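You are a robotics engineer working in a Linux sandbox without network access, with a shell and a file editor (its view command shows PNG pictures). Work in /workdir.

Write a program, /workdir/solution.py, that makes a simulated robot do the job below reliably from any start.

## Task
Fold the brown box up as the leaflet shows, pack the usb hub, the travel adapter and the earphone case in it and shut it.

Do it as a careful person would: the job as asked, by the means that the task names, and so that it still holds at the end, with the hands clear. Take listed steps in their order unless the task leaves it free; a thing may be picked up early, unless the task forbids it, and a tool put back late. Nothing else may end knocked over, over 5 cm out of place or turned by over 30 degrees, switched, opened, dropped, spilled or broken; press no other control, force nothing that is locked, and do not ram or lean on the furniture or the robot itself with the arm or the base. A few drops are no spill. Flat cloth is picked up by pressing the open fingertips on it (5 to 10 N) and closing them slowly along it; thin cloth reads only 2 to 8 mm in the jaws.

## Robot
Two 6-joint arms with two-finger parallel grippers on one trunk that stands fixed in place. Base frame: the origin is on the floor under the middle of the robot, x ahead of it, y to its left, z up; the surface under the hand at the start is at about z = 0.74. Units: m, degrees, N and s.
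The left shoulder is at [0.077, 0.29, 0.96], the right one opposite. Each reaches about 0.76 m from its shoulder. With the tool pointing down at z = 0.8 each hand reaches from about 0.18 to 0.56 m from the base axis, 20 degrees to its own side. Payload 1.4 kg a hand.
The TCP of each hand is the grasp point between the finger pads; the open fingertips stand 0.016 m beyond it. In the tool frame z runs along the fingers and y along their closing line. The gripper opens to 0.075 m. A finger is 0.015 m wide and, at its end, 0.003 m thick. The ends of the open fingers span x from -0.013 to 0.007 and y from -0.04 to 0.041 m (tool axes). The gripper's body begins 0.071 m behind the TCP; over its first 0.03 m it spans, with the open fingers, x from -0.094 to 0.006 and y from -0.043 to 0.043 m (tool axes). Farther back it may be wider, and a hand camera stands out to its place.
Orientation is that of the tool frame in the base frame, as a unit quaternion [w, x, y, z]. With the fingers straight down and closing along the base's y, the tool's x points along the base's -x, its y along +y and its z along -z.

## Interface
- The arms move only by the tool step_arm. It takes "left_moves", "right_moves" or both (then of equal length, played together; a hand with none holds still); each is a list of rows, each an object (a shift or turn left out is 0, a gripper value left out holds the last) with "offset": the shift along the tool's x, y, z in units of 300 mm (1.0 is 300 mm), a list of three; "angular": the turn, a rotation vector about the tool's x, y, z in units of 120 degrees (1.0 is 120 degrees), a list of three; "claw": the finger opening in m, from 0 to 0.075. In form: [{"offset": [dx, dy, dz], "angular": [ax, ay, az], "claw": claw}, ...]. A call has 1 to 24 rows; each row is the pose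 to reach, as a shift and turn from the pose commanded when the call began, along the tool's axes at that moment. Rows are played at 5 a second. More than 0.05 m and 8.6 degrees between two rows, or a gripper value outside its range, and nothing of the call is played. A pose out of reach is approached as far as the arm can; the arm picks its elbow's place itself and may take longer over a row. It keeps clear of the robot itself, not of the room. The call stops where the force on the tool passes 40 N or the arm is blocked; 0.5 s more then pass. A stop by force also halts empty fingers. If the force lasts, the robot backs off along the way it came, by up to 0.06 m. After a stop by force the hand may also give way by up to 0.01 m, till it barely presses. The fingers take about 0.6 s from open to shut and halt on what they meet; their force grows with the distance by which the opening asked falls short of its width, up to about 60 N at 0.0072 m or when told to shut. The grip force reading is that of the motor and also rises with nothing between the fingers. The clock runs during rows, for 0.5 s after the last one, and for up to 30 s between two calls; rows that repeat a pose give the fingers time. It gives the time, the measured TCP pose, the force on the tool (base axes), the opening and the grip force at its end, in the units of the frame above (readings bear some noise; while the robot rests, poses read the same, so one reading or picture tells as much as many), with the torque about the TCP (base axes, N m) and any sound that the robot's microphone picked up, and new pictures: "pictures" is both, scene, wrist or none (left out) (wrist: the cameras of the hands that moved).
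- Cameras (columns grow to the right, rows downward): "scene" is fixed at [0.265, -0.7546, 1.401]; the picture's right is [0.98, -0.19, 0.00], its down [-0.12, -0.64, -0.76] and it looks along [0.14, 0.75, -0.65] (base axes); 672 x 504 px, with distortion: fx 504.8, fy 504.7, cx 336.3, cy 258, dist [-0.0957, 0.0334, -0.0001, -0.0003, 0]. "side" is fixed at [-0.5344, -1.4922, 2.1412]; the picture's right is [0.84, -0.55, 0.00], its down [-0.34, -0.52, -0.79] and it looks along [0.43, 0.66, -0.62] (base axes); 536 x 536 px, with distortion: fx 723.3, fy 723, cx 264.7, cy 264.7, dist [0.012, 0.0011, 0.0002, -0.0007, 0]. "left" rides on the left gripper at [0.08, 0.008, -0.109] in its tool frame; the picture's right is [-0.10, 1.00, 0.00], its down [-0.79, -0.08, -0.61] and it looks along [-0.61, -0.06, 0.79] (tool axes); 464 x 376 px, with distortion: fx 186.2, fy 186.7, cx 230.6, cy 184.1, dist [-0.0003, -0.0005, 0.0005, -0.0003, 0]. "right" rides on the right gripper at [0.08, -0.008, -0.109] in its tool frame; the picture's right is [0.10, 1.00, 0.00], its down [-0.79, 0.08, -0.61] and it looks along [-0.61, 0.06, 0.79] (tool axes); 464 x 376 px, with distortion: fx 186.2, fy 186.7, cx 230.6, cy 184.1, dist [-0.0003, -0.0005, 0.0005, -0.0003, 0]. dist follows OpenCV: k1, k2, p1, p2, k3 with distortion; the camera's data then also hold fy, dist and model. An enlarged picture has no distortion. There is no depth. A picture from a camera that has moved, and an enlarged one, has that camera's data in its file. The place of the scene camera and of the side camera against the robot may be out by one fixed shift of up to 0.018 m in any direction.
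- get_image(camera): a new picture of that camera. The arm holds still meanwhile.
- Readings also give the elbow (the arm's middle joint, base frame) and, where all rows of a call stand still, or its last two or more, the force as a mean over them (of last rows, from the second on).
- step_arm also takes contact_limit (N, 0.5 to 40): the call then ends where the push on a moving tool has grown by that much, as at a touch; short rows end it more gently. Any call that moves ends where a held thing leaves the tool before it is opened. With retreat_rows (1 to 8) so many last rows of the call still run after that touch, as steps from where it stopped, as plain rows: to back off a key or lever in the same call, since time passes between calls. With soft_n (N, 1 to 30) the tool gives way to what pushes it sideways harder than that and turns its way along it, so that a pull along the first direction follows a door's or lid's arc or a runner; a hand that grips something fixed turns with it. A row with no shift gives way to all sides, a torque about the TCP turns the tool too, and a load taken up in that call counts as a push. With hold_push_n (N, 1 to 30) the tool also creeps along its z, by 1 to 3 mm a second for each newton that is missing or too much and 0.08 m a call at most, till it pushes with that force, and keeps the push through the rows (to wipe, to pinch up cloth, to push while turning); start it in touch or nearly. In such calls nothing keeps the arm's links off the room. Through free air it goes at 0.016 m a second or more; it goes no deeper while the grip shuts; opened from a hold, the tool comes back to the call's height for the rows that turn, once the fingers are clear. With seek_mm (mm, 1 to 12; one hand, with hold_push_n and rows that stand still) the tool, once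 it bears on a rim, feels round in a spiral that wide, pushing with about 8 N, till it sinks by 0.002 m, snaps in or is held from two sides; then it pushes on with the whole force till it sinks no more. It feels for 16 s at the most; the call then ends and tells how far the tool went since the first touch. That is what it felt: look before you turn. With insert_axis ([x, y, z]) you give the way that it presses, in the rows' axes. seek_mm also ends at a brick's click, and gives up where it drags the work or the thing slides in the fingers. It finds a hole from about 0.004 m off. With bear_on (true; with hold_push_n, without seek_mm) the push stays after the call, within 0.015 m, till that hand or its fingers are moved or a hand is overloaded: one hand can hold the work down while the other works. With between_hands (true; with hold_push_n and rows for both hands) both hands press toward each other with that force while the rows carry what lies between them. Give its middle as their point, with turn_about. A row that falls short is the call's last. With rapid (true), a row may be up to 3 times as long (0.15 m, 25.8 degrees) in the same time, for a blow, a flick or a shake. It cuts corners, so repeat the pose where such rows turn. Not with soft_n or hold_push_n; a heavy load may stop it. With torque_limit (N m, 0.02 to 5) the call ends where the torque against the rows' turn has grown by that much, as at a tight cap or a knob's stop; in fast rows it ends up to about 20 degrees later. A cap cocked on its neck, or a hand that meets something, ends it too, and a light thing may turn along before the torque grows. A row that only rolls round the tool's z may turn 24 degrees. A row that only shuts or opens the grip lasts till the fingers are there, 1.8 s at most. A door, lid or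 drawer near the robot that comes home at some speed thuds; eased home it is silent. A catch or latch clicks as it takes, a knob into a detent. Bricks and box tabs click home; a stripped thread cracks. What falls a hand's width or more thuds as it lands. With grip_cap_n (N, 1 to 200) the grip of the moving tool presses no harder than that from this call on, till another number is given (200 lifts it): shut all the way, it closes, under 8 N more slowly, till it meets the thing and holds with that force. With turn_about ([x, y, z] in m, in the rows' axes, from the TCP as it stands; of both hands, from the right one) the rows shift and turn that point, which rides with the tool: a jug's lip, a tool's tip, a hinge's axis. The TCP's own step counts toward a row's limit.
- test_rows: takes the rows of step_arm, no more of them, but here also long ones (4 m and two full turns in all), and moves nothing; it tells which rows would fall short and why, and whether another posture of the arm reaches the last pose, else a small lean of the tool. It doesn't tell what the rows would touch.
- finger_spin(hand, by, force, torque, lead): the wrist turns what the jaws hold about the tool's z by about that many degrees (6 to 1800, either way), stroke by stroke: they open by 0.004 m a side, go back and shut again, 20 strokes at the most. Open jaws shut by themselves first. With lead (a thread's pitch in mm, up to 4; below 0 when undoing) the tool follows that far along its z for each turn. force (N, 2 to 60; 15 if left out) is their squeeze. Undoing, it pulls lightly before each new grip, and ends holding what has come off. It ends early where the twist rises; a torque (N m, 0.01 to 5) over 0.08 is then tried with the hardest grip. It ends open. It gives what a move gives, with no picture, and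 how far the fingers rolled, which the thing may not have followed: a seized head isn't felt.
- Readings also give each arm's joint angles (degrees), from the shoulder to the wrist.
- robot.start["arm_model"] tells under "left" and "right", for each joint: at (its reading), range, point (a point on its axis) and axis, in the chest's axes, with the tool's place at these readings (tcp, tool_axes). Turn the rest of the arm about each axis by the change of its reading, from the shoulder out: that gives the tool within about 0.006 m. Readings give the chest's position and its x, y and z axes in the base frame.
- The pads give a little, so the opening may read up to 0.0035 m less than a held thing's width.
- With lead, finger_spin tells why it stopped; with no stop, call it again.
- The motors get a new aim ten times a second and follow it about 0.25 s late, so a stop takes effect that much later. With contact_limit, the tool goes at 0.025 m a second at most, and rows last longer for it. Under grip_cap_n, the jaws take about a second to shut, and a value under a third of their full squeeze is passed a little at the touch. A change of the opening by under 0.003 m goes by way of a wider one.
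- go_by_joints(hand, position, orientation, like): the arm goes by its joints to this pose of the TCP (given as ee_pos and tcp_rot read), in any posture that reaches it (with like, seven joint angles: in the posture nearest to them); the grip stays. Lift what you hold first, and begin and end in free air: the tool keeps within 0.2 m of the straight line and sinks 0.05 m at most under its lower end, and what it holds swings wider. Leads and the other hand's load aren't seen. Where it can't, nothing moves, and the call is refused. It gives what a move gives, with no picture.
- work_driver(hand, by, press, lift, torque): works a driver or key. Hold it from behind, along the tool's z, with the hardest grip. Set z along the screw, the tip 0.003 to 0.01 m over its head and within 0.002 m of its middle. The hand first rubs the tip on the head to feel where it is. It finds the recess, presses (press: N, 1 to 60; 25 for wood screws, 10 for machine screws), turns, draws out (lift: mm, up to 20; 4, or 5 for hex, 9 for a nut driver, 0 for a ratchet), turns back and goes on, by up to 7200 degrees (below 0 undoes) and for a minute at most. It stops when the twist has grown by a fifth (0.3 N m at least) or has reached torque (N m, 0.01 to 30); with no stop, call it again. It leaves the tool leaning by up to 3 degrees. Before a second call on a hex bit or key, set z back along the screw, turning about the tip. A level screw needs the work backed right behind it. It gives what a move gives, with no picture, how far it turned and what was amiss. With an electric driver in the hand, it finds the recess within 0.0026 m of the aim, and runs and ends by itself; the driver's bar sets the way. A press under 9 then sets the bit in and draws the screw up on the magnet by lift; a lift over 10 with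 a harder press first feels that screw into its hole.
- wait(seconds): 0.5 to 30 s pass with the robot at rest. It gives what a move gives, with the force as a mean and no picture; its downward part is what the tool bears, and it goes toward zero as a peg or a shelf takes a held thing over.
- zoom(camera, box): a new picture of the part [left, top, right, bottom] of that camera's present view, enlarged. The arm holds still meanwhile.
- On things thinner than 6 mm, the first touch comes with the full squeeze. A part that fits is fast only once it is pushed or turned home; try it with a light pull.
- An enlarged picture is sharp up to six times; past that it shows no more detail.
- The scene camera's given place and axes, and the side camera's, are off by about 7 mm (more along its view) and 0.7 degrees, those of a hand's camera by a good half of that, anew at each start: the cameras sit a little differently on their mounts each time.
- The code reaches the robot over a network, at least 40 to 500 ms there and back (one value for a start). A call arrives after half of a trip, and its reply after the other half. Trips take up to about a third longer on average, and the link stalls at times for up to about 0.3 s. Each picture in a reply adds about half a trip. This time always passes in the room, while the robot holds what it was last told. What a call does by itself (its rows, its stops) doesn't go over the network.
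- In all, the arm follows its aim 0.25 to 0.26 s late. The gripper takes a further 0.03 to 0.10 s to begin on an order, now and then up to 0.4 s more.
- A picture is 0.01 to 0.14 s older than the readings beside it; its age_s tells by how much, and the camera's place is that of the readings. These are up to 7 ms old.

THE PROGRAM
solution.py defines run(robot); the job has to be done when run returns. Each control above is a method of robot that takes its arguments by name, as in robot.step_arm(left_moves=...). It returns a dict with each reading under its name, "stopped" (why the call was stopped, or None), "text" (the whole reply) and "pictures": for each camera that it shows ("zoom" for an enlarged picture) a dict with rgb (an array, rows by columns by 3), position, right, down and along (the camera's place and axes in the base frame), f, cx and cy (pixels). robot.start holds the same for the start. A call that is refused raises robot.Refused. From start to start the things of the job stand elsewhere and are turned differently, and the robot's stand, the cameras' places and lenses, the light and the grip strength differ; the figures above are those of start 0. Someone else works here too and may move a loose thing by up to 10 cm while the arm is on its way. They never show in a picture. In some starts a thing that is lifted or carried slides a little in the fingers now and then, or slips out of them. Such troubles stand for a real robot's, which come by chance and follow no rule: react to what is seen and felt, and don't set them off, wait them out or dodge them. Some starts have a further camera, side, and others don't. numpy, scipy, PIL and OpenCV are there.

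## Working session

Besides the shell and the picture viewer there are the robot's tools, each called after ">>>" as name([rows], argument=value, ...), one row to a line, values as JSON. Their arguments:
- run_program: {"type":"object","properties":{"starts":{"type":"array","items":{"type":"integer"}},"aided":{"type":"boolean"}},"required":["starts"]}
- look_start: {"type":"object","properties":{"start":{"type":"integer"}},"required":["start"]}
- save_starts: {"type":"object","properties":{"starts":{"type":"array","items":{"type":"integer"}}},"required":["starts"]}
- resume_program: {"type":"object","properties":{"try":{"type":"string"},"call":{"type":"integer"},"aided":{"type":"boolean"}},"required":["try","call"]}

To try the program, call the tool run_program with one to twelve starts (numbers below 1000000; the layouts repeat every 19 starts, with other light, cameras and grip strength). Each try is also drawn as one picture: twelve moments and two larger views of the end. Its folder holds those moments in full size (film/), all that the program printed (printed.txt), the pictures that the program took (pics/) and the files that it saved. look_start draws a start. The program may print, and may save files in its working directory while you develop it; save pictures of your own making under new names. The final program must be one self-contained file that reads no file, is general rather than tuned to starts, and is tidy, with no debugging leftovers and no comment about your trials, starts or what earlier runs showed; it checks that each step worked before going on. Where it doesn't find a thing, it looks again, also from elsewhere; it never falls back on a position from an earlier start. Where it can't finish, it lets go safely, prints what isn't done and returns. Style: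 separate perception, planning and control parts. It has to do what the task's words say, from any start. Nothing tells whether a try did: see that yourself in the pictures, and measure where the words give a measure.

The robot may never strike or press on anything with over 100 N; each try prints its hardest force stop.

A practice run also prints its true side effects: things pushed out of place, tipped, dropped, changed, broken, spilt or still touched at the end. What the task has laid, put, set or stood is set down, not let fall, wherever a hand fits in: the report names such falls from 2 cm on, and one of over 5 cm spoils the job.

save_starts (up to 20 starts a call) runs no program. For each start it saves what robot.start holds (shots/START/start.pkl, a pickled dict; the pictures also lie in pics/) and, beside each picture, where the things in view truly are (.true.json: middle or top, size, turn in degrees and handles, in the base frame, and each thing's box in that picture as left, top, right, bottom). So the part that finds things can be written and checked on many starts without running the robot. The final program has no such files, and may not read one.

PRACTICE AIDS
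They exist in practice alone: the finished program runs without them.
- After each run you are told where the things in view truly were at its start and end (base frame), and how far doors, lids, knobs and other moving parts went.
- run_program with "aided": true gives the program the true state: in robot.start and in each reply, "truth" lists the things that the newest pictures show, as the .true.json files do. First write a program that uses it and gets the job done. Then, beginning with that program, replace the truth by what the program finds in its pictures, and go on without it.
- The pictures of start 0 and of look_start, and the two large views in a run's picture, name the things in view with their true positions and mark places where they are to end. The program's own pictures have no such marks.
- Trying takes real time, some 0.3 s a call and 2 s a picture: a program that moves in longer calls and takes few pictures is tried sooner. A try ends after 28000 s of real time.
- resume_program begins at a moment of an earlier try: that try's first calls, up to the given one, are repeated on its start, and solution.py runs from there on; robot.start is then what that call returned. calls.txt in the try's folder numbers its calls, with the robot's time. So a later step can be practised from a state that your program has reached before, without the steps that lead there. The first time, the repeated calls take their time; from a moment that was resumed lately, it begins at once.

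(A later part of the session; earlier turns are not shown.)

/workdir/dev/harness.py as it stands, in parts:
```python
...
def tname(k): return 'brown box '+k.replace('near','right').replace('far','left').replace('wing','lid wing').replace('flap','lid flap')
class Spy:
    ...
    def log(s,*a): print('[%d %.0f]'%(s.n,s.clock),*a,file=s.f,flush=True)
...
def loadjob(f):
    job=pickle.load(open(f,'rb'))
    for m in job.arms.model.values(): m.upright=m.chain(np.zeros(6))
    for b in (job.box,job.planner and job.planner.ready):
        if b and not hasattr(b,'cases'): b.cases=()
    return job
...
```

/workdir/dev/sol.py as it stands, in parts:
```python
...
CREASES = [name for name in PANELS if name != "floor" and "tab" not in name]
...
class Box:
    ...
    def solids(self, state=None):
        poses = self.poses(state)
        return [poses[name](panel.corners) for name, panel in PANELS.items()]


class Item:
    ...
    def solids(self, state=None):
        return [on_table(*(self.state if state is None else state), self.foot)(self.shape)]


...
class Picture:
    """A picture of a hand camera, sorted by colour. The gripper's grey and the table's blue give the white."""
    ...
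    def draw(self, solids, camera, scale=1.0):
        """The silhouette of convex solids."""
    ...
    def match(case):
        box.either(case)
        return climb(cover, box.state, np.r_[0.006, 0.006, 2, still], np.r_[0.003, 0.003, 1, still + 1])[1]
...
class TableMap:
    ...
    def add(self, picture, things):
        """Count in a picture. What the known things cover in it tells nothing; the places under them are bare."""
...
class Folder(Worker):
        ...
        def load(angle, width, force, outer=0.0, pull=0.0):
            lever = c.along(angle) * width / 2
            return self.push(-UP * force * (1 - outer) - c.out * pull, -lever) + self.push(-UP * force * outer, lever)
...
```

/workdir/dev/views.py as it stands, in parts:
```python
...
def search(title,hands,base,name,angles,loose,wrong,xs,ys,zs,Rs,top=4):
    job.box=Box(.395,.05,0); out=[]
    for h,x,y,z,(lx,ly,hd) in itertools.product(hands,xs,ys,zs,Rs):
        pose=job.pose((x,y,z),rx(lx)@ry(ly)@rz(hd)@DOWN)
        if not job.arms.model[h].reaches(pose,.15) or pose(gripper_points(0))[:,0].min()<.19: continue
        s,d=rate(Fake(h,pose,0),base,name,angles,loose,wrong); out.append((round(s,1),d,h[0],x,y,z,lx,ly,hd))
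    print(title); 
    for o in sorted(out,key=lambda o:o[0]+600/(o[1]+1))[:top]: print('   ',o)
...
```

```bash
cd /workdir; python dev/rep.py 096; for d in runs/096_*; do echo $d $(stat -c '%w' $d/log.txt | cut -c12-19) $(stat -c '%y' $d/log.txt | cut -c12-19); done
```

```text
096_start2 t 1720 n 839 END 1mmmmd 3B 4bBsss 5dbBss 6d 10!d!dcc 11Bss 12bbBBs 13bBBs 14d 15mmm | last 17
      10@441 stopped in row 10 (right hand): the arm was blocked; the commanded pose is n
      10@444 stopped in row 15 (right hand): the arm was blocked; the commanded pose is n
      10@447 stopped in row 16 (right hand): the arm was blocked; the commanded pose is n
      10@456 lock_front attempt:  the tabs haven't clicked
      10@504 stopped in row 7 (right hand): the arm was blocked; the commanded pose is no
      10@507 stopped in row 15 (right hand): the arm was blocked; the commanded pose is n
      10@510 stopped in row 16 (right hand): the arm was blocked; the commanded pose is n
096_start6 t 237 n 117 ... 1mmmmd!d!d | last 1
      1@83 left hand out of reach, approached as far as the arm can: row 6 (row 6: the 
      1@85 send play follow drag:  a pose is out of reach
      1@99 left hand out of reach, approached as far as the arm can: row 6 (row 6: the 
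      1@101 send play follow drag:  a pose is out of reach
      1@115 left hand out of reach, approached as far as the arm can: row 7 (row 7: the 
      FAILED sol.Trouble: a pose is out of reach
096_start7 t 1108 n 494 ... 1mmmmd 3B 4bBsss 5dbxBss 6d 10!! | last 10
      10@432 roll_wall lock_front attempt:  the front wall isn't rolled in
      10@463 roll_wall lock_front attempt:  the front wall isn't rolled in
      FAILED sol.Trouble: the front wall isn't rolled in
096_start8 t 1492 n 708 END 1mmd 3B 4bBsss 5dbBBss 6d 10cc 11Bs 12bbBBss 13bbBbs 15mmm | last 17
      10@432 stopped in row 7 (right hand): the arm was blocked; the commanded pose is no
096_start9 t 179 n 112 ... 1mmmmd!d!d | last 1
      1@82 right hand out of reach, approached as far as the arm can: row 6 (row 6: the
      1@84 send play follow travel:  a pose is out of reach
      1@96 right hand out of reach, approached as far as the arm can: row 6 (row 6: the
      1@98 send play follow travel:  a pose is out of reach
      1@110 right hand out of reach, approached as far as the arm can: row 6 (row 6: the
      FAILED sol.Trouble: a pose is out of reach
096_start11 t 1256 n 560 ... 1mmm!Fmd 3BB 4bBsss 5dbBsss 6d 10!dd! | last 10
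      1@62 right hand out of reach, approached as far as the arm can: row 1 (row 1: the
      1@64 send grip move_item:  a pose is out of reach
      10@481 stopped in row 7 (right hand): the arm was blocked; the commanded pose is no
      10@484 stopped in row 14 (right hand): the arm was blocked; the commanded pose is n
      10@487 stopped in row 15 (right hand): the arm was blocked; the commanded pose is n
      10@490 stopped in row 14 (right hand): the arm was blocked; the commanded pose is n
      10@499 lock_front attempt:  the tabs haven't clicked
096_start12 t 2312 n 1186 ... 1mmmmdd 3BB 4bbBsss 5dbbBss 6d 10cc 11BBs 12bBBs 13dbBBs 15mmmmmmmmmmmmmm!mmmmmmmmmmmmmm!mmmmmmmmmmmmmm | last 15
      10@475 stopped in row 6 (right hand): the arm was blocked (hand on something outsid
      15@833 pack attempt the:  the items don't stay in the box
      15@1013 pack attempt the:  the items don't stay in the box
      FAILED sol.Trouble: the items don't stay in the box
096_start14 t 1019 n 456 ... 1mmmmmdd 3BB 4bBss 5dbBss 6d 7d 8!d!d | last 8
      8@385 fold_ear attempt:  the near front ear isn't folded in
      8@421 fold_ear attempt:  the near front ear isn't folded in
      FAILED sol.Trouble: the near front ear isn't folded in
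096_start15 t 997 n 433 ... 1mmd 3B 4bbBsss 5dbBss 6d 7d 8!d!d | last 8
      8@363 fold_ear attempt:  the near front ear isn't folded in
      8@397 fold_ear attempt:  the near front ear isn't folded in
      FAILED sol.Trouble: the near front ear isn't folded in
096_start16 t 1195 n 585 ... 1mmmmd 3B 4bBsss 5dbBss 6d 8! 10!! | last 10
      8@357 right hand out of reach, approached as far as the arm can: row 1 (row 1: the
      8@359 send grip fold_ear attempt:  a pose is out of reach
      10@461 stopped in row 7 (right hand): the arm was blocked; the commanded pose is no
      10@464 stopped in row 15 (right hand): the arm was blocked; the commanded pose is n
      10@467 stopped in row 16 (right hand): the arm was blocked; the commanded pose is n
      10@476 lock_front attempt:  the tabs haven't clicked
      10@514 stopped in row 7 (right hand): the arm was blocked; the commanded pose is no
096_start17 t 1590 n 771 END 1mmmmd 3BB 4bBs!dss 5dBsss 6d 10!dcc 11Bs 12bBBs 13bBBs 15mmm | last 17
      4@174 fold raise_side attempt:  the far side doesn't stay up
      10@462 stopped in row 7 (right hand): the arm was blocked; the commanded pose is no
      10@468 stopped in row 6 (right hand): the arm was blocked; the commanded pose is no
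      10@471 stopped in row 15 (right hand): the arm was blocked; the commanded pose is n
      10@474 stopped in row 16 (right hand): the arm was blocked; the commanded pose is n
      10@483 lock_front attempt:  the tabs haven't clicked
      10@530 stopped in row 7 (right hand): the arm was blocked (hand on something outsid
096_start18 t 1557 n 732 END 1mmmd 3B 4bBsss 5dxbbxBBss 6d 10cc 11BBss 12bbBs 13bBBs 15mmm | last 17
runs/096_start11 02:26:46 02:49:46
runs/096_start12 02:26:46 03:04:43
runs/096_start14 02:27:29 02:46:27
runs/096_start15 02:27:30 02:46:06
runs/096_start16 02:27:34 02:49:50
runs/096_start17 02:27:29 02:54:32
runs/096_start18 02:27:06 02:53:34
runs/096_start2 02:27:06 02:56:55
runs/096_start6 02:27:04 02:31:10
runs/096_start7 02:26:46 02:47:05
runs/096_start8 02:27:07 02:52:59
runs/096_start9 02:26:46 02:30:03
```

```bash
cd /workdir; for s in 2 8 14 17; do echo == $s; awk '/STEP 4/,/STEP 6/' runs/096_start$s/log.txt | grep -v "left the tool" | cut -c1-110 | sed 's/ a[0-9]*\/.*//' | head -40 | awk '/sweep/{p=1} p' | grep -v bite | head -14; done
```

```text
== 2
[162 313]  sweep far side top 90 felt 84
[167 328]  look l 354 11 5.7 (359 15 6) Fs=44(43)
[169 333]  look l 354 12 5.7 (359 15 6)
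[189 372]  sweep far side top 148 felt 146
[195 387]  look l 352 12 6.7 (358 16 7) Fs=84(83)
[198 394]  look l 351 11 6.6 (358 16 7)
[218 431]  sweep far side top 152 felt 148
[224 446]  look l 351 12 6.9 (358 16 7) Fs=86(85) Ffe=-7(-7) Fbe=-6(-7)
[224 446] STEP 5 raise the near side real 505 cpu 10
[224 446]  drag [397.  20.   0.]
[230 460]  look l 394 22 2.5 (402 24 3) Fs=86(85) Fbe=-6
[235 469]  look l 395 20 2.2 (402 24 3)
[244 491]  look l 396 19 2.2 (403 23 3) Ns=16(16) Fbe=-6(-7)
[247 497]  look l 396 20 2.2 (403 23 3) Fs=85(85) Fbe=-6
== 8
[137 265]  sweep far side top 90 felt 87
[143 281]  look l 346 50 4.0 (340 51 4) Fs=45(43)
[145 286]  look l 346 49 4.3 (340 51 4)
[165 324]  sweep far side top 148 felt 146
[170 339]  look l 345 52 4.8 (340 53 5) Fs=85(84)
[173 346]  look l 346 48 5.0 (340 53 5)
[193 384]  sweep far side top 150 felt 147
[199 400]  look l 345 53 5.0 (340 54 5) Fs=87(86) Ffe=-10(-9) Fbe=-9(-9)
[199 400] STEP 5 raise the near side real 458 cpu 9
[199 400]  drag [397.  50.   0.]
[205 413]  look l 397 51 1.7 (393 51 1) Fbe=-9
[210 422]  look l 398 51 1.7 (393 51 1) Fbe=-9
[219 444]  look l 396 49 1.7 (391 50 2) Ffe=-9(-9) Fbe=-9(-9)
[222 450]  look l 396 50 1.9 (391 50 2) Fbe=-9
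== 14
[192 404]  sweep far side top 90 felt 78
[198 420]  look l 354 17 6.1 (361 18 6) Fs=42(41)
[200 425]  look l 354 18 6.6 (361 18 6)
[220 466]  sweep far side top 148 felt 146
[226 483]  look l 353 18 6.9 (360 19 7) Fs=85(84) Ffe=-7(-0)
[226 483] STEP 5 raise the near side real 560 cpu 10
[226 483]  drag [397.  20.   0.]
[232 497]  look l 394 25 3.2 (403 24 3)
[237 506]  look l 394 26 3.2 (403 24 3) Fs=84(84)
[246 529]  look l 395 23 2.9 (403 24 3) Ns=12(12)
[249 535]  look l 395 24 2.9 (403 24 3)
[259 560]  look l 398 23 2.7 (406 23 3) Ns=22(22)
[261 565]  look l 398 23 2.9 (406 23 3)
[271 589]  sweep near side top 90 felt 86
== 17
[168 320]  sweep far side top 90 felt 88
[174 336]  look l 350 52 -1.1 (340 60 -1) Fs=19(44)
[174 336]  LET GO  line 1598, in fold <-  line 1820, in raise_side <-  line 1775, in attempt <- Traceback (mos
[178 341]  drag [360.  50.   0.]
[184 354]  look l 358 52 -0.5 (353 57 0) Fs=25(44) Fbe=2
[188 361]  look l 354 45 0.4 (353 57 0) Fs=27(44) Fbe=3(0)
[198 386]  sweep far side top 90 felt 97
[203 400]  look l 353 59 5.0 (345 66 6) Fs=49(49)
[205 405]  look l 353 58 5.5 (345 66 6)
[226 444]  sweep far side top 148 felt 145
[231 459]  look l 353 60 5.8 (344 68 6) Fs=85(84) Ffe=-4(-0)
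[231 459] STEP 5 raise the near side real 514 cpu 10
[231 459]  drag [397.  50.   0.]
[237 473]  look l 396 52 1.6 (389 59 2)
```

```bash
cd /workdir; for s in 14 15 16; do echo == $s; awk '/STEP 6/,/STEP 10/' runs/096_start$s/log.txt | grep -v "left the tool" | cut -c1-150 | sed 's/ a[0-9]*\/.*//' | head -24; done
```

```text
== 14
[301 657] STEP 6 fold in a far ear real 764 cpu 12
[301 657]  drag [388.  20.   0.]
[307 670]  look l 377 20 0.2 (395 21 0) Ns=110(84) Fs=81(83) Nbe=-10 fw=3(0)
[319 694]  look l 380 20 0.1 (388 21 0) Fs=82(82) Nfe=-8 Nbe=-10(-6) fw=2(0)
[330 724]  look l 375 19 0.7 (387 21 0) Nfe=-8(-6) Ffe=84(86)
[330 724] STEP 7 fold in a far ear real 844 cpu 12
[330 724]  drag [388.  20.   0.]
[336 737]  look l 388 23 -0.1 (404 23 0) Ns=109(84) Fs=79(82) Nbe=-10 fw=4(0)
[348 762]  look r 389 28 0.3 (396 28 0) Fs=79(79) Nbe=-7
[359 792]  look r 389 30 0.1 (399 29 1) Fs=79(79) Nbe=-8(-6) Fbe=91(92) in=21
[359 792] STEP 8 fold in a near ear real 918 cpu 13
[372 819]  look l 389 26 0.3 (398 29 0) Ns=109(108) Ffe=85 in=21(20)
[385 854]  look l 418 -4 -11.8 (426 -2 -12) Ns=109(85) Nfe=-15(3) Ffe=85(86) Fbe=93(91)
[385 854]  LET GO  line 1837, in fold_ear <-  line 1775, in attempt <- Traceback (most recent call last): sol.Trouble: the near front ear isn't folded
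[389 862]  drag [388.  20.   0.]
[395 876]  look l 388 24 -0.6 (399 23 -1) Nbe=-8 Fbe=95
[408 903]  look l 389 22 -0.5 (397 24 -1) Ns=109(108) Ffe=85 Nbe=-8(-6) Fbe=95(91)
[421 937]  look l 417 -2 -11.2 (426 -8 -11) Ns=109(85) Nfe=5(5) Ffe=85(86)
[421 937]  LET GO  line 1837, in fold_ear <-  line 1775, in attempt <- Traceback (most recent call last): sol.Trouble: the near front ear isn't folded
[425 946]  drag [388.  20.   0.]
[431 960]  look l 389 14 -0.9 (400 14 0) Nfe=4(5) Nbe=-7 Fbe=95
[443 985]  look l 390 11 -0.6 (398 12 -1) Ns=109(108) Ffe=85 Nbe=-7(-6) Fbe=95(91)
[456 1019]  look l 414 -25 -11.3 (423 -23 -12) Ns=108(85) Nfe=-14(7) Ffe=85(85) Fbe=95(91)
[456 1019] FAILED Traceback (most recent call last):
== 15
[284 638] STEP 6 fold in a far ear real 716 cpu 12
[284 638]  drag [388.  60.   0.]
[290 651]  look l 378 59 -0.9 (392 58 -1) Ns=109(85) Nbe=-12 Fbe=-5 fw=3(0)
[301 675]  look l 377 58 -1.4 (383 59 -1) Fs=84(83) Nfe=-11 Ffe=-5(-6) Nbe=-12(-8) Fbe=-5(-6) fw=2(0)
[312 704]  look l 373 56 -0.8 (383 57 -1) Fs=83(83) Nfe=-11(-8) Ffe=83(84)
[312 704] STEP 7 fold in a far ear real 799 cpu 12
[312 704]  drag [388.  60.   0.]
[318 718]  look l 386 64 -0.7 (399 63 -1) Fs=81(83) Nfe=-11(-8) Nbe=-12 Fbe=-5 fw=3(0)
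[327 739]  look r 389 65 -0.9 (394 63 -1) Fs=81(80) Fbe=-5(-6)
[338 770]  look r 385 63 -1.1 (394 63 -1) Nfe=-10(-8) Nbe=-11(-8) Fbe=86(93) in=12
[338 770] STEP 8 fold in a near ear real 880 cpu 13
[350 797]  look l 389 63 -1.4 (395 64 -1) Ns=108(107) Ffe=83 Nbe=-11(-8) Fbe=86(93) in=12(11)
[363 831]  look l 414 41 -14.3 (421 33 -14) Ns=108(85) Nfe=-14(4) Ffe=83(84)
[363 831]  LET GO  line 1837, in fold_ear <-  line 1775, in attempt <- Traceback (most recent call last): sol.Trouble: the near front ear isn't folded
[367 840]  drag [388.  60.   0.]
[373 854]  look l 391 56 -2.7 (401 52 -3) Ns=107(85) Nbe=-11 Fbe=86
[384 878]  look l 393 53 -2.7 (399 54 -3) Ns=108(107) Ffe=83 Nbe=-11(-8) Fbe=86(92)
[397 913]  look l 417 21 -13.4 (424 22 -14) Ns=107(85) Nfe=-13(6) Ffe=83(84) top=0(3)
[397 913]  LET GO  line 1837, in fold_ear <-  line 1775, in attempt <- Traceback (most recent call last): sol.Trouble: the near front ear isn't folded
[401 922]  drag [388.  60.   0.]
[407 936]  look l 388 62 -1.9 (399 59 -2) Ns=107(85) Nbe=-11 Fbe=86 lid=-2(0)
[420 963]  look l 387 58 -2.3 (393 59 -2) Ns=107(109) Fs=79(80) Nfe=-13(5) Ffe=83 Nbe=-11(-8) Fbe=86(92) top=0(3)
[433 997]  look l 411 28 -13.8 (419 28 -14) Ns=107(85) Fs=80(80) Nfe=-13(6) Ffe=83(84)
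[433 997] FAILED Traceback (most recent call last):
== 16
[290 595] STEP 6 fold in a far ear real 691 cpu 12
[290 595]  drag [388.  20.   0.]
[296 608]  look l 382 21 -0.5 (394 24 0) Ns=87(86) Nbe=-13 Fbe=-5
[306 628]  look l 385 19 -0.4 (396 24 0) Fs=86(85) Nfe=-12 Ffe=-5(-6) Nbe=-13(-12) Fbe=-5(-6)
[317 656]  look l 384 18 -0.4 (396 23 0) Fs=85(85) Nfe=-12(-12) Ffe=82(82) Nbe=-12(-12)
[317 656] STEP 7 fold in a far ear real 769 cpu 12
[328 678]  look r 388 20 -0.4 (397 24 0) Fs=85(85) Nbe=-12
[339 707]  look r 388 22 -0.3 (398 24 0) Fs=85(85) Nbe=-11(-12) Fbe=86(92) in=12
[339 707] STEP 8 fold in a near ear real 830 cpu 13
[351 732]  look l 391 18 -0.4 (401 23 0) Fs=85(85) Ffe=82 in=12(12)
[357 748]   MSG right hand out of reach, approached as far as the arm can: row 1 (row 1: the arm can't take that pose from this posture; short by 0.0 
[359 749]  LET GO  line 1206, in send <-  line 1255, in grip <-  line 1833, in fold_ear <-  line 1775, in attempt sol.Trouble: a pose is out of reach
[370 770]  look l 390 17 0.0 (401 23 0) Ns=87(86) Fs=86(85) Nfe=84(85) Ffe=82(82)
[381 794]  look l 392 17 0.4 (402 23 1)
[393 825]  look l 392 18 0.2 (402 23 0) Nfe=86(88)
[393 825] STEP 9 fold in a near ear real 957 cpu 14
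[403 848]  look r 391 22 0.3 (401 23 1) Ns=86(87) Nbe=-11(-12) Fbe=89
[415 879]  look r 393 21 0.3 (401 23 1) Nbe=89(92) Fbe=89(91)
[415 879] STEP 10 lock the front wall real 1012 cpu 14
```

```bash
cd /workdir; for s in 2 7 8 11 12 14 15 16 17 18; do echo == $s $(awk '/STEP 5/,/STEP 6/' runs/096_start$s/log.txt | grep -A1 sweep | grep -v '^--' | sed 's/.*sweep near side//; s/\[.*look l//; s/ F[bfs].*a\([0-9]\)/ a\1/' | tr '\n' '|'); done; ls runs/096_start14/pics | tail -4; cat runs/096_start14/pics/$(ls runs/096_start14/pics | grep json | tail -1) | head -c 600; ls -la dev/*.py | awk '{print $6,$7,$8,$9}' | sort | tail -12
```

```text
== 2 top 90 felt 85| 406 19 -0.1 (414 23 1) Ns=43(42) a156/1.00| top 148 felt 146| 407 19 -0.2 (414 23 0) Ns=85(85) Nfe=-6(-7) Nbe=-3(-7) a173/0.98|
== 7 top 90 felt 70| 405 50 -2.8 (412 54 -2) Ns=35(34) a164/1.00| top 148 felt 147| 407 50 -2.8 (413 54 -2) Ns=85(85) Nfe=-8(-8) Nbe=-7(-8) a137/0.99|
== 8 top 90 felt 83| 409 47 -0.8 (406 48 -1) Ns=42(41) a163/1.00| top 148 felt 146| 413 47 -1.3 (407 49 -1) Ns=85(86) Nfe=-10(-10) Nbe=-12(-10) a139/0.98|
== 11 top 90 felt 83| 402 52 -0.9 (418 51 -1) Ns=42(41) a157/1.00| top 148 felt 146| 405 51 -1.2 (418 51 -1) Ns=84(86) a162/0.98| top 152 felt 150| 406 51 -1.1 (418 51 -1) Ns=92(92) Nfe=-31(-31) Nbe=-33(-31) a131/1.00|
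== 12 top 90 felt 82| 406 50 -1.7 (413 50 -2) Ns=42(41) a153/1.00| top 148 felt 146| 409 49 -1.8 (413 50 -2) Ns=112(84) Nfe=-5(-3) Nbe=-7(-3) a118/0.98|
== 14 top 90 felt 86| 404 24 0.8 (414 23 1) Ns=43(43) a159/1.00| top 148 felt 146| 407 23 0.9 (414 23 1) Ns=111(84) Nfe=-9(-6) Nbe=-10(-6) a106/0.95|
== 15 top 90 felt 69| 402 60 -1.4 (411 59 -1) Ns=35(34) a159/1.00| top 148 felt 147| 406 60 -1.4 (412 59 -2) Ns=110(85) Nfe=-11(-8) Nbe=-12(-8) a116/0.97|
== 16 top 90 felt 84| 397 23 0.2 (410 27 1) Ns=41(41) a167/1.00| top 148 felt 146| 400 22 0.1 (410 27 0) Ns=86(87) Nfe=-12(-12) Nbe=-13(-12) a137/0.99|
== 17 top 90 felt 66| 404 54 -2.2 (398 61 -1) Ns=32(31) a160/1.00| top 90 felt 90| 413 54 -3.8 (407 61 -3) Ns=45(44) a158/1.00| top 148 felt 147| 417 52 -3.9 (408 61 -3) Ns=85(86) Nfe=-11(-11) Nbe=-11(-11) a123/0.99|
== 18 top 90 felt 78| 408 49 -0.6 (416 54 -1) Ns=40(39) a158/1.00| top 148 felt 146| 411 49 -0.5 (417 55 -1) Ns=118(84) Nfe=-10(-6) Nbe=-13(-6) a119/0.99|
498_left.json
498_left.png
512_left.json
512_left.png
{"position": [0.4338, 0.0972, 0.9434], "right": [0.7863, -0.6174, 0.0225], "down": [-0.4909, -0.6022, 0.6296], "along": [-0.3752, -0.5061, -0.7765], "f": 186.2, "cx": 230.6, "cy": 184.1, "fy": 186.7, "dist": [-0.0003, -0.0005, 0.0005, -0.0003, 0], "model": "radial", "age_s": 0.031}Dec 23 21:24 dev/exp_survey_old.py
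Dec 23 22:19 dev/ed.py
Dec 23 23:40 dev/t.py
Dec 24 00:28 dev/rep.py
Dec 24 01:21 dev/mos.py
Dec 24 01:49 dev/views.py
Dec 24 02:22 dev/v2.py
Dec 24 02:23 dev/harness.py
Dec 24 02:24 dev/corners.py
Dec 24 02:24 dev/dry.py
Dec 24 02:25 dev/exp.py
Dec 24 02:25 dev/sol.py
```

```bash
cd /workdir/dev; cat > replay.py <<'E'
from harness import *
import json,glob,sys,cv2
def picture(d,job,rec):
    f='%s/pics/%03d_%s'%(d,rec['n'],rec['hand']); shot=json.load(open(f+'.json')); shot['rgb']=cv2.imread(f+'.png')[...,::-1].copy()
    m=copy.copy(job.arms.model[rec['hand']]); m.errors=rec['errors']
    return Picture(shot,rec['hand'],rec['q'],rec['w'],m)
def truth(rec): return {k:rec['truth'][tname(k)]['now'] for k in CREASES if tname(k) in rec['truth']}
def get(run,n):
    d='/workdir/runs/'+run; job=loadjob(d+'/end.pkl'); rec=[r for r in job.pics if r['n']==n][0]; return job,rec,picture(d,job,rec)
def overlay(pic,things,name=None,scale=2):
    im=cv2.resize(pic.rgb[...,::-1],None,fx=scale,fy=scale); im=np.clip(im*(130/im.mean())**.7,0,255).astype(np.uint8)
    for t in things:
        for s in t.solids():
            c,_=cv2.findContours(pic.draw([s],pic.camera,scale),cv2.RETR_LIST,cv2.CHAIN_APPROX_NONE); cv2.drawContours(im,c,-1,(0,255,0),1)
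    if name: cv2.imwrite('/workdir/pics/'+name,im)
    return im
E
cat > outl.py <<'E'
import sys,glob,re,numpy as np
for d in sorted(glob.glob('/workdir/runs/%s_start*'%sys.argv[1]),key=lambda d:int(d.split('start')[1])):
    step=0; bad=set(); rows=[]; out=[]
    for l in open(d+'/log.txt'):
        m=re.search(r'STEP (\d+)',l)
        if m: step=int(m[1])
        m=re.match(r'\[(\d+) \d+\] +look (.) (\S+) (\S+) (\S+) \((\S+) (\S+) (\S+)\)(.*) a(\d+)',l)
        if not m: continue
        e=np.array([float(m[i])-float(m[i+3]) for i in(3,4,5)]); rows.append((m[1],step,m[2],e))
        for k,a,b in re.findall(r'(\w+)=(-?\d+)\((-?\d+)\)',m[9]):
            if abs(int(a)-int(b))>7:
                if k not in bad: out.append('%s@%s %s=%s(%s)'%(step,m[1],k,a,b))
                bad.add(k)
            else: bad.discard(k)
    if not rows: continue
    med=np.median([r[3] for r in rows],0)
    out+=['%d@%s%s %s'%(s,n,h,np.round(e-med).astype(int).tolist()) for n,s,h,e in rows if (abs(e-med)>(5,5,2.5)).any()]
    print(d.split('/')[-1],np.round(med),'; '.join(out)[:700])
E
python outl.py 096
```

```text
096_start2 [-6. -3. -0.] 10@463 top=43(35); 10@519 in=90(76); 10@532 top=47(37)
096_start6 [-5. -2. -0.] 
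096_start7 [-6. -3. -0.] 10@443 fw=-3(22); 10@443 in=11(69); 10@446 top=30(3); 4@200l [0, -6, 0]; 10@446l [-2, -21, 0]
096_start8 [ 5. -1.  0.] 
096_start9 [-4.  1. -0.] 
096_start11 [-14.   0.   0.] 10@499 top=19(59); 10@499 in=55(120); 10@510 fw=90(52); 10@499l [21, -2, 0]; 10@510l [6, -26, 1]
096_start12 [-5. -1.  0.] 5@339 Ns=112(84)
096_start14 [-8.  0.  0.] 5@301 Ns=111(84); 8@385 Ns=109(85); 8@385 Nfe=-15(3); 8@421 Ns=109(85); 8@456 Ns=108(85); 8@456 Nfe=-14(7); 6@307l [-10, -1, 0]; 7@336l [-8, 0, 0]; 8@421l [-1, 6, 0]
096_start15 [-7.  1.  0.] 5@284 Ns=110(85); 8@363 Ns=108(85); 8@363 Nfe=-14(4); 8@397 Ns=107(85); 8@433 Ns=107(85); 6@290l [-7, 0, 0]; 7@318l [-6, 0, 0]; 8@363l [0, 7, 0]
096_start16 [-11.  -4.  -0.] 10@476 top=54(36); 10@476 in=59(76); 10@536 in=65(76)
096_start17 [ 8. -7. -0.] 4@174 Fs=19(44); 10@483 top=48(35); 10@483 in=66(77); 13@647 Fw=11(20); 4@188l [-7, -5, 1]
096_start18 [-6. -6.  0.] 5@334 Ns=118(84); 14@666 flap=70(59)
```

```bash
cd /workdir/dev; cat > st.py <<'E'
from replay import *
for s in (2,7,8,11,12,16,17,18):
    d='/workdir/runs/096_start%d'%s; job=loadjob(d+'/end.pkl'); L=open(d+'/log.txt').read()
    n0=int(re.search(r'\[(\d+) \d+\] STEP 10',L)[1]); T={}
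    for r in job.pics:
        if r['n']<n0+12: T.update(truth(r))
    print(s,{SHORT[k]:round(v) for k,v in T.items() if 'side' in k or 'front ear' in k or 'inner' in k})
    part=L[L.index('STEP 10'):]; part=part[:part.index('STEP 11')] if 'STEP 11' in part else part
    o=[]
    for l in part.split('\n'):
        if ' look' in l: o.append(l.split()[0]+' '+' '.join(l.split()[4:10])+' '+' '.join(re.findall(r'(?:fw|top|in|Fs|Ns)=\S+',l)))
        elif 'blocked' in l: o.append('X')
        elif 'click' in l and 'MSG' in l: o.append(l.split()[0]+'CLICK')
        elif 'LET GO' in l: o.append('!!\n  ')
    print('  ',' | '.join(o)[:900])
E
python st.py
```

```text
2 {'in': 12, 'Ns': 85, 'Nfe': 89, 'Ffe': 82, 'Fs': 84}
   [402 379 16 0.8 (383 19 1) Fs=85(84) | [405 376 17 1.0 (383 19 1)  | X | X | X | [456 368 22 2.0 (372 26 3) Fs=86(86) fw=52(52) top=34(35) in=78(76) | !!
   | [463 367 22 2.0 (372 26 3) top=43(35) in=74(76) | [469 383 20 1.7 (390 23 2) top=46(35) in=75(76) | [473 385 18 1.3 (390 23 2) Ns=85(85) in=75(76) | X | X | X | [519 376 20 2.0 (381 23 3) fw=55(52) top=24(37) in=90(76) | !!
   | [526 376 20 1.8 (381 23 3) top=34(37) in=87(76) | [532 379 20 1.1 (386 23 2) Ns=86(85) top=47(37) in=88(76) | [536 381 22 0.8 (386 23 2) Ns=85(85) Fs=88(85) top=46(37) in=90(76) | [569CLICK | [579 382 27 0.4 (387 30 1) Ns=84(89) Fs=89(89) fw=90(90) top=78(78) in=101(101)
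7 {'in': 12, 'Ns': 86, 'Nfe': 87, 'Fs': 85, 'Ffe': 83}
   [410 384 51 0.9 (389 54 1)  | [413 382 52 1.0 (389 54 1)  | !!
   | [443 385 51 0.7 (389 54 2) fw=-3(22) top=-4(3) in=11(69) | [446 381 30 1.3 (389 54 2) Ns=88(86) fw=-11(22) top=30(3) in=44(69) | !!
   | [474 385 50 1.1 (389 55 2) fw=19(24) top=29(3) in=47(69) | [477 384 49 1.2 (389 55 2) Ns=87(86) top=30(3)
8 {'in': 13, 'Nfe': 84, 'Ffe': 84, 'Ns': 87, 'Fs': 86}
   [388 393 46 -1.1 (386 47 -1)  | [391 391 47 -1.0 (386 47 -1) Ns=87(87) | [432CLICK | X | [441 394 52 -2.7 (386 53 -2) Ns=88(90) Fs=89(90) fw=90(90) top=78(79) in=101(100)
11 {'in': 20, 'Nfe': 85, 'Ffe': 84, 'Ns': 91, 'Fs': 86}
   [444 388 48 -0.3 (400 48 -1)  | [447 386 49 -0.1 (400 48 -1) Fs=87(86) | X | X | X | X | [499 387 -15 -0.9 (380 -14 -1) Fs=87(89) fw=89(90) top=19(59) in=55(120) | !!
   | [510 347 36 2.3 (355 62 1) Fs=88(86) fw=90(52) top=-9(34) in=21(79) | [516 379 72 0.3 (393 76 0) Ns=90(91) Fs=87(86) fw=90(50) in=9(78) | [522 387 57 -0.2 (402 57 -1) Ns=92(91) top=-3(34) in=12(78) | [526 390 62 -0.4 (402 57 -1) Ns=90(91) Fs=87(86) top=-19(34) in=-11(78) | !!
   | File in look_from  | File in look  | Job.look(s,hand);   | File in look 
12 {'in': 19, 'Ns': 84, 'Nfe': 84, 'Fs': 86, 'Ffe': 82}
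   [437 389 55 -0.5 (392 56 0)  | [440 387 54 -0.1 (392 56 0)  | [475CLICK | X | [484 392 60 -0.9 (394 61 -1) Ns=85(89) Fs=88(90) fw=90(90) top=78(78) in=101(101)
16 {'in': 12, 'Ns': 87, 'Nfe': 88, 'Fs': 85, 'Ffe': 82}
   [419 392 19 0.3 (401 23 1)  | [422 390 21 0.5 (401 23 1) Ns=88(87) | X | X | X | [476 388 19 0.7 (398 23 1) Fs=86(85) fw=49(52) top=54(36) in=59(76) | !!
   | [483 388 19 0.8 (398 23 1) fw=49(52) top=56(36) in=59(76) | [486 387 16 0.7 (398 23 1) fw=50(52) in=60(76) | X | X | X | [529 384 8 1.2 (394 13 2) top=46(37) in=69(76) | !!
   | [536 383 8 1.3 (394 13 2) top=53(37) in=65(76) | [539 383 6 1.4 (394 13 2) top=52(37) in=66(76) | X | X | X | [585 372 6 3.1 (383 11 4) fw=54(52) top=30(38) in=85(76)
17 {'Ns': 87, 'Nfe': 86, 'Fs': 84, 'in': 20, 'Ffe': 83}
   [416 382 44 1.1 (372 51 1)  | [419 379 45 0.9 (372 51 1)  | X | X | X | X | [483 376 41 1.9 (366 49 3) Ns=88(87) Fs=85(84) fw=50(52) top=48(35) in=66(77) | !!
   | [490 375 41 1.7 (366 49 3) top=49(35) in=64(77) | [496 385 49 1.2 (378 57 2)  | [500 388 49 1.2 (378 57 2)  | [530CLICK | X | [539 385 51 -0.5 (375 58 0) Ns=87(89) Fs=87(89) fw=90(90) top=78(79) in=101(100)
18 {'in': 8, 'Nfe': 85, 'Ffe': 84, 'Ns': 84, 'Fs': 84}
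   [436 395 48 1.1 (399 54 1)  | [439 393 48 1.2 (399 54 1)  | [467CLICK | [477 396 52 0.4 (400 57 1) Ns=85(89) Fs=87(89) fw=90(90) top=78(79) in=101(100)
```

```bash
cd /workdir; grep -h "out of reach" runs/096_start{6,9,11,16}/log.txt | grep MSG | cut -c1-260 | awk '!a[substr($0,12,60)]++'; grep -A3 "drag" runs/096_start6/log.txt | head -3 | cut -c1-200; grep -B1 "drag" runs/096_start9/log.txt | head -2 | cut -c1-200; awk '/STEP 15/,0' runs/096_start12/log.txt | grep -v "left the tool" | sed -n 6,13p | cut -c1-170; sed -n '83p' runs/096_start6/calls.txt | cut -c1-300; sed -n 1,40p dev/geo.py | cut -c1-220
```

```text
[83 176]   MSG left hand out of reach, approached as far as the arm can: row 6 (row 6: the arm would meet the robot's body; short by 0.007 m and 1.0 degrees)
[115 235]   MSG left hand out of reach, approached as far as the arm can: row 7 (row 7: the arm would meet the robot's body; short by 0.004 m and 1.0 degrees)
[82 140]   MSG right hand out of reach, approached as far as the arm can: row 6 (row 6: the arm would meet the robot's body; short by 0.025 m and 0.0 degrees)
[110 178]   MSG right hand out of reach, approached as far as the arm can: row 6 (row 6: the arm would meet the robot's body; short by 0.022 m and 0.0 degrees)
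[80 168]  drag [360.  50.   0.]
[83 176]   MSG left hand out of reach, approached as far as the arm can: row 6 (row 6: the arm would meet the robot's body; short by 0.007 m and 1.0 degrees)
[85 178]  LET GO  line 1206, in send <-  line 1214, in play <-  line 1239, in follow <-  line 1452, in drag sol.Trouble: a pose is out of reach
[81 138]  look l 303 5 -33.4 (309 4 -33) a121/1.00
[81 138]  drag [360.  50.   0.]
[687 1511]  move ear [357.8 328.5 182. ] (361 333 0 z12) l head 2 lean 0 open 70 to [360. 300. 180.]
[701 1535]   now ear [354. 300. 178.] (360 304 0 z12)
[701 1535]  move ear [354. 300. 178.] (360 304 0 z12) l head -2 lean 0 open 70 to [360. 300. 180.]
[713 1554]   now ear [351.  299.3 181. ] (357 304 0 z12)
[713 1554]  move ear [351.  299.3 181. ] (357 304 0 z12) l head 1 lean 0 open 70 to [360. 300. 180.]
[724 1572]   now ear [357.8 300.  179. ] (363 304 -1 z12)
[724 1572]  move ear [357.8 300.  179. ] (363 304 -1 z12) l head -1 lean 0 open 70 to [360. 300. 180.]
[735 1590]   now ear [356.3 300.8 181. ] (363 305 0 z12)
83 175.7 s step_arm
from core import *
import pickle
SP=np.array([(0,0,0,-5,7,1,1),(0,-10,0,-28,13,1,1),(0,-35,6,-50,14,1,1),(0,-65,8,-60,12,1,1),(0,-92,8,-63,10,1,1),(0,-5,10,-62,17,1,1),(0,-10,30,-88,20,1,0),(0,0,0,-120,32,0,0),(0,0,0,-160,32,0,0),(0,55,0,-125,8,0,0),(0,
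 (1,0,0,0,33,0,0),(1,0,0,36,33,0,0),(2,0,0,0,45,0,0),(2,35,0,0,35,0,0),(3,0,0,0,45,0,0),(3,-60,0,0,35,0,0),(3,-120,0,0,35,0,0)],float)
_m=SP[:,5]>0
REAL=(np.r_[SP[:,0],SP[_m,0]].astype(int),np.r_[SP[:,1:4],SP[_m,1:4]*[1,-1,1]],np.r_[SP[:,4],SP[_m,4]],np.r_[SP[:,6],-SP[_m,6]])
*FIT,BODY=pickle.load(open('/workdir/dev/spheres.pkl','rb'))
def frames(m,q):
    tcp,p,a=m.chain(q); u=unit(p[3]-p[2])
    return [tcp*TIP,Pose(p[5],np.c_[a[4],cross(a[5],a[4]),a[5]]),Pose(p[4],np.c_[a[4],a[3],cross(a[4],a[3])]),Pose(p[3],np.c_[u,a[3],cross(u,a[3])])]
def balls(F,w,S):
    l,C,r,j=S; C=C+np.outer(j*w*500,vec(0,1,0))
    return np.array([F[k].p*1000+F[k].R@c for k,c in zip(l,C)]),r
def clearance(M,q,w):
    """real gap, fitted gap, body gap left, right (mm)"""
    F={h:frames(M[h],q[h]) for h in HANDS}; o=[]
    for S in (REAL,FIT):
        (a,r),(b,_)=[balls(F[h],w[h],S) for h in HANDS]
        o.append((np.linalg.norm(a[:,None]-b[None],axis=-1)-r[:,None]-r[None]).min())
    for c in (a,b):
        dx=c[:,0]-BODY[0]; dz=np.maximum(BODY[1]-c[:,2],c[:,2]-BODY[2])
        o.append((np.where((dx>0)&(dz>0),np.hypot(dx,dz),np.maximum(dx,dz))-r).min())
    return np.array(o)
_s=pickle.load(open('/workdir/shots/0/start.pkl','rb'))
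M0={h:ArmModel(_s['arm_model'][h],vec(0,0,.96)) for h in HANDS}
def check(B,l,r,wl=0,wr=0):
    q={};s=''
    for h,p in zip(HANDS,(l,r)):
        q[h],e=M0[h].solve(B*Pose(vec(*p[:3])*MM,p[3]),HOME_JOINTS,margin=0.05)
        s+=f"{h[0]} {np.degrees(q[h]).astype(int)}{' MISS %.0f'%(e*1000) if e>1e-3 else ''} "
    return s+str(clearance(M0,q,{'left':wl,'right':wr}).astype(int))
def worst(B,ls,rs,wl=0,wr=0):
    """least gaps over lists of poses; misses"""
    Q={};miss=0
    for h,ps in zip(HANDS,(ls,rs)):
        Q[h]=[]
        for p in ps:
            q,e=M0[h].solve(B*Pose(vec(*p[:3])*MM,p[3]),HOME_JOINTS,margin=0.05); Q[h].append(q); miss=max(miss,e)
    n=max(len(ls),len(rs))
    c=np.min([clearance(M0,{h:Q[h][min(i,len(Q[h])-1)] for h in HANDS},{'left':wl,'right':wr}) for i in range(n)],0)
```

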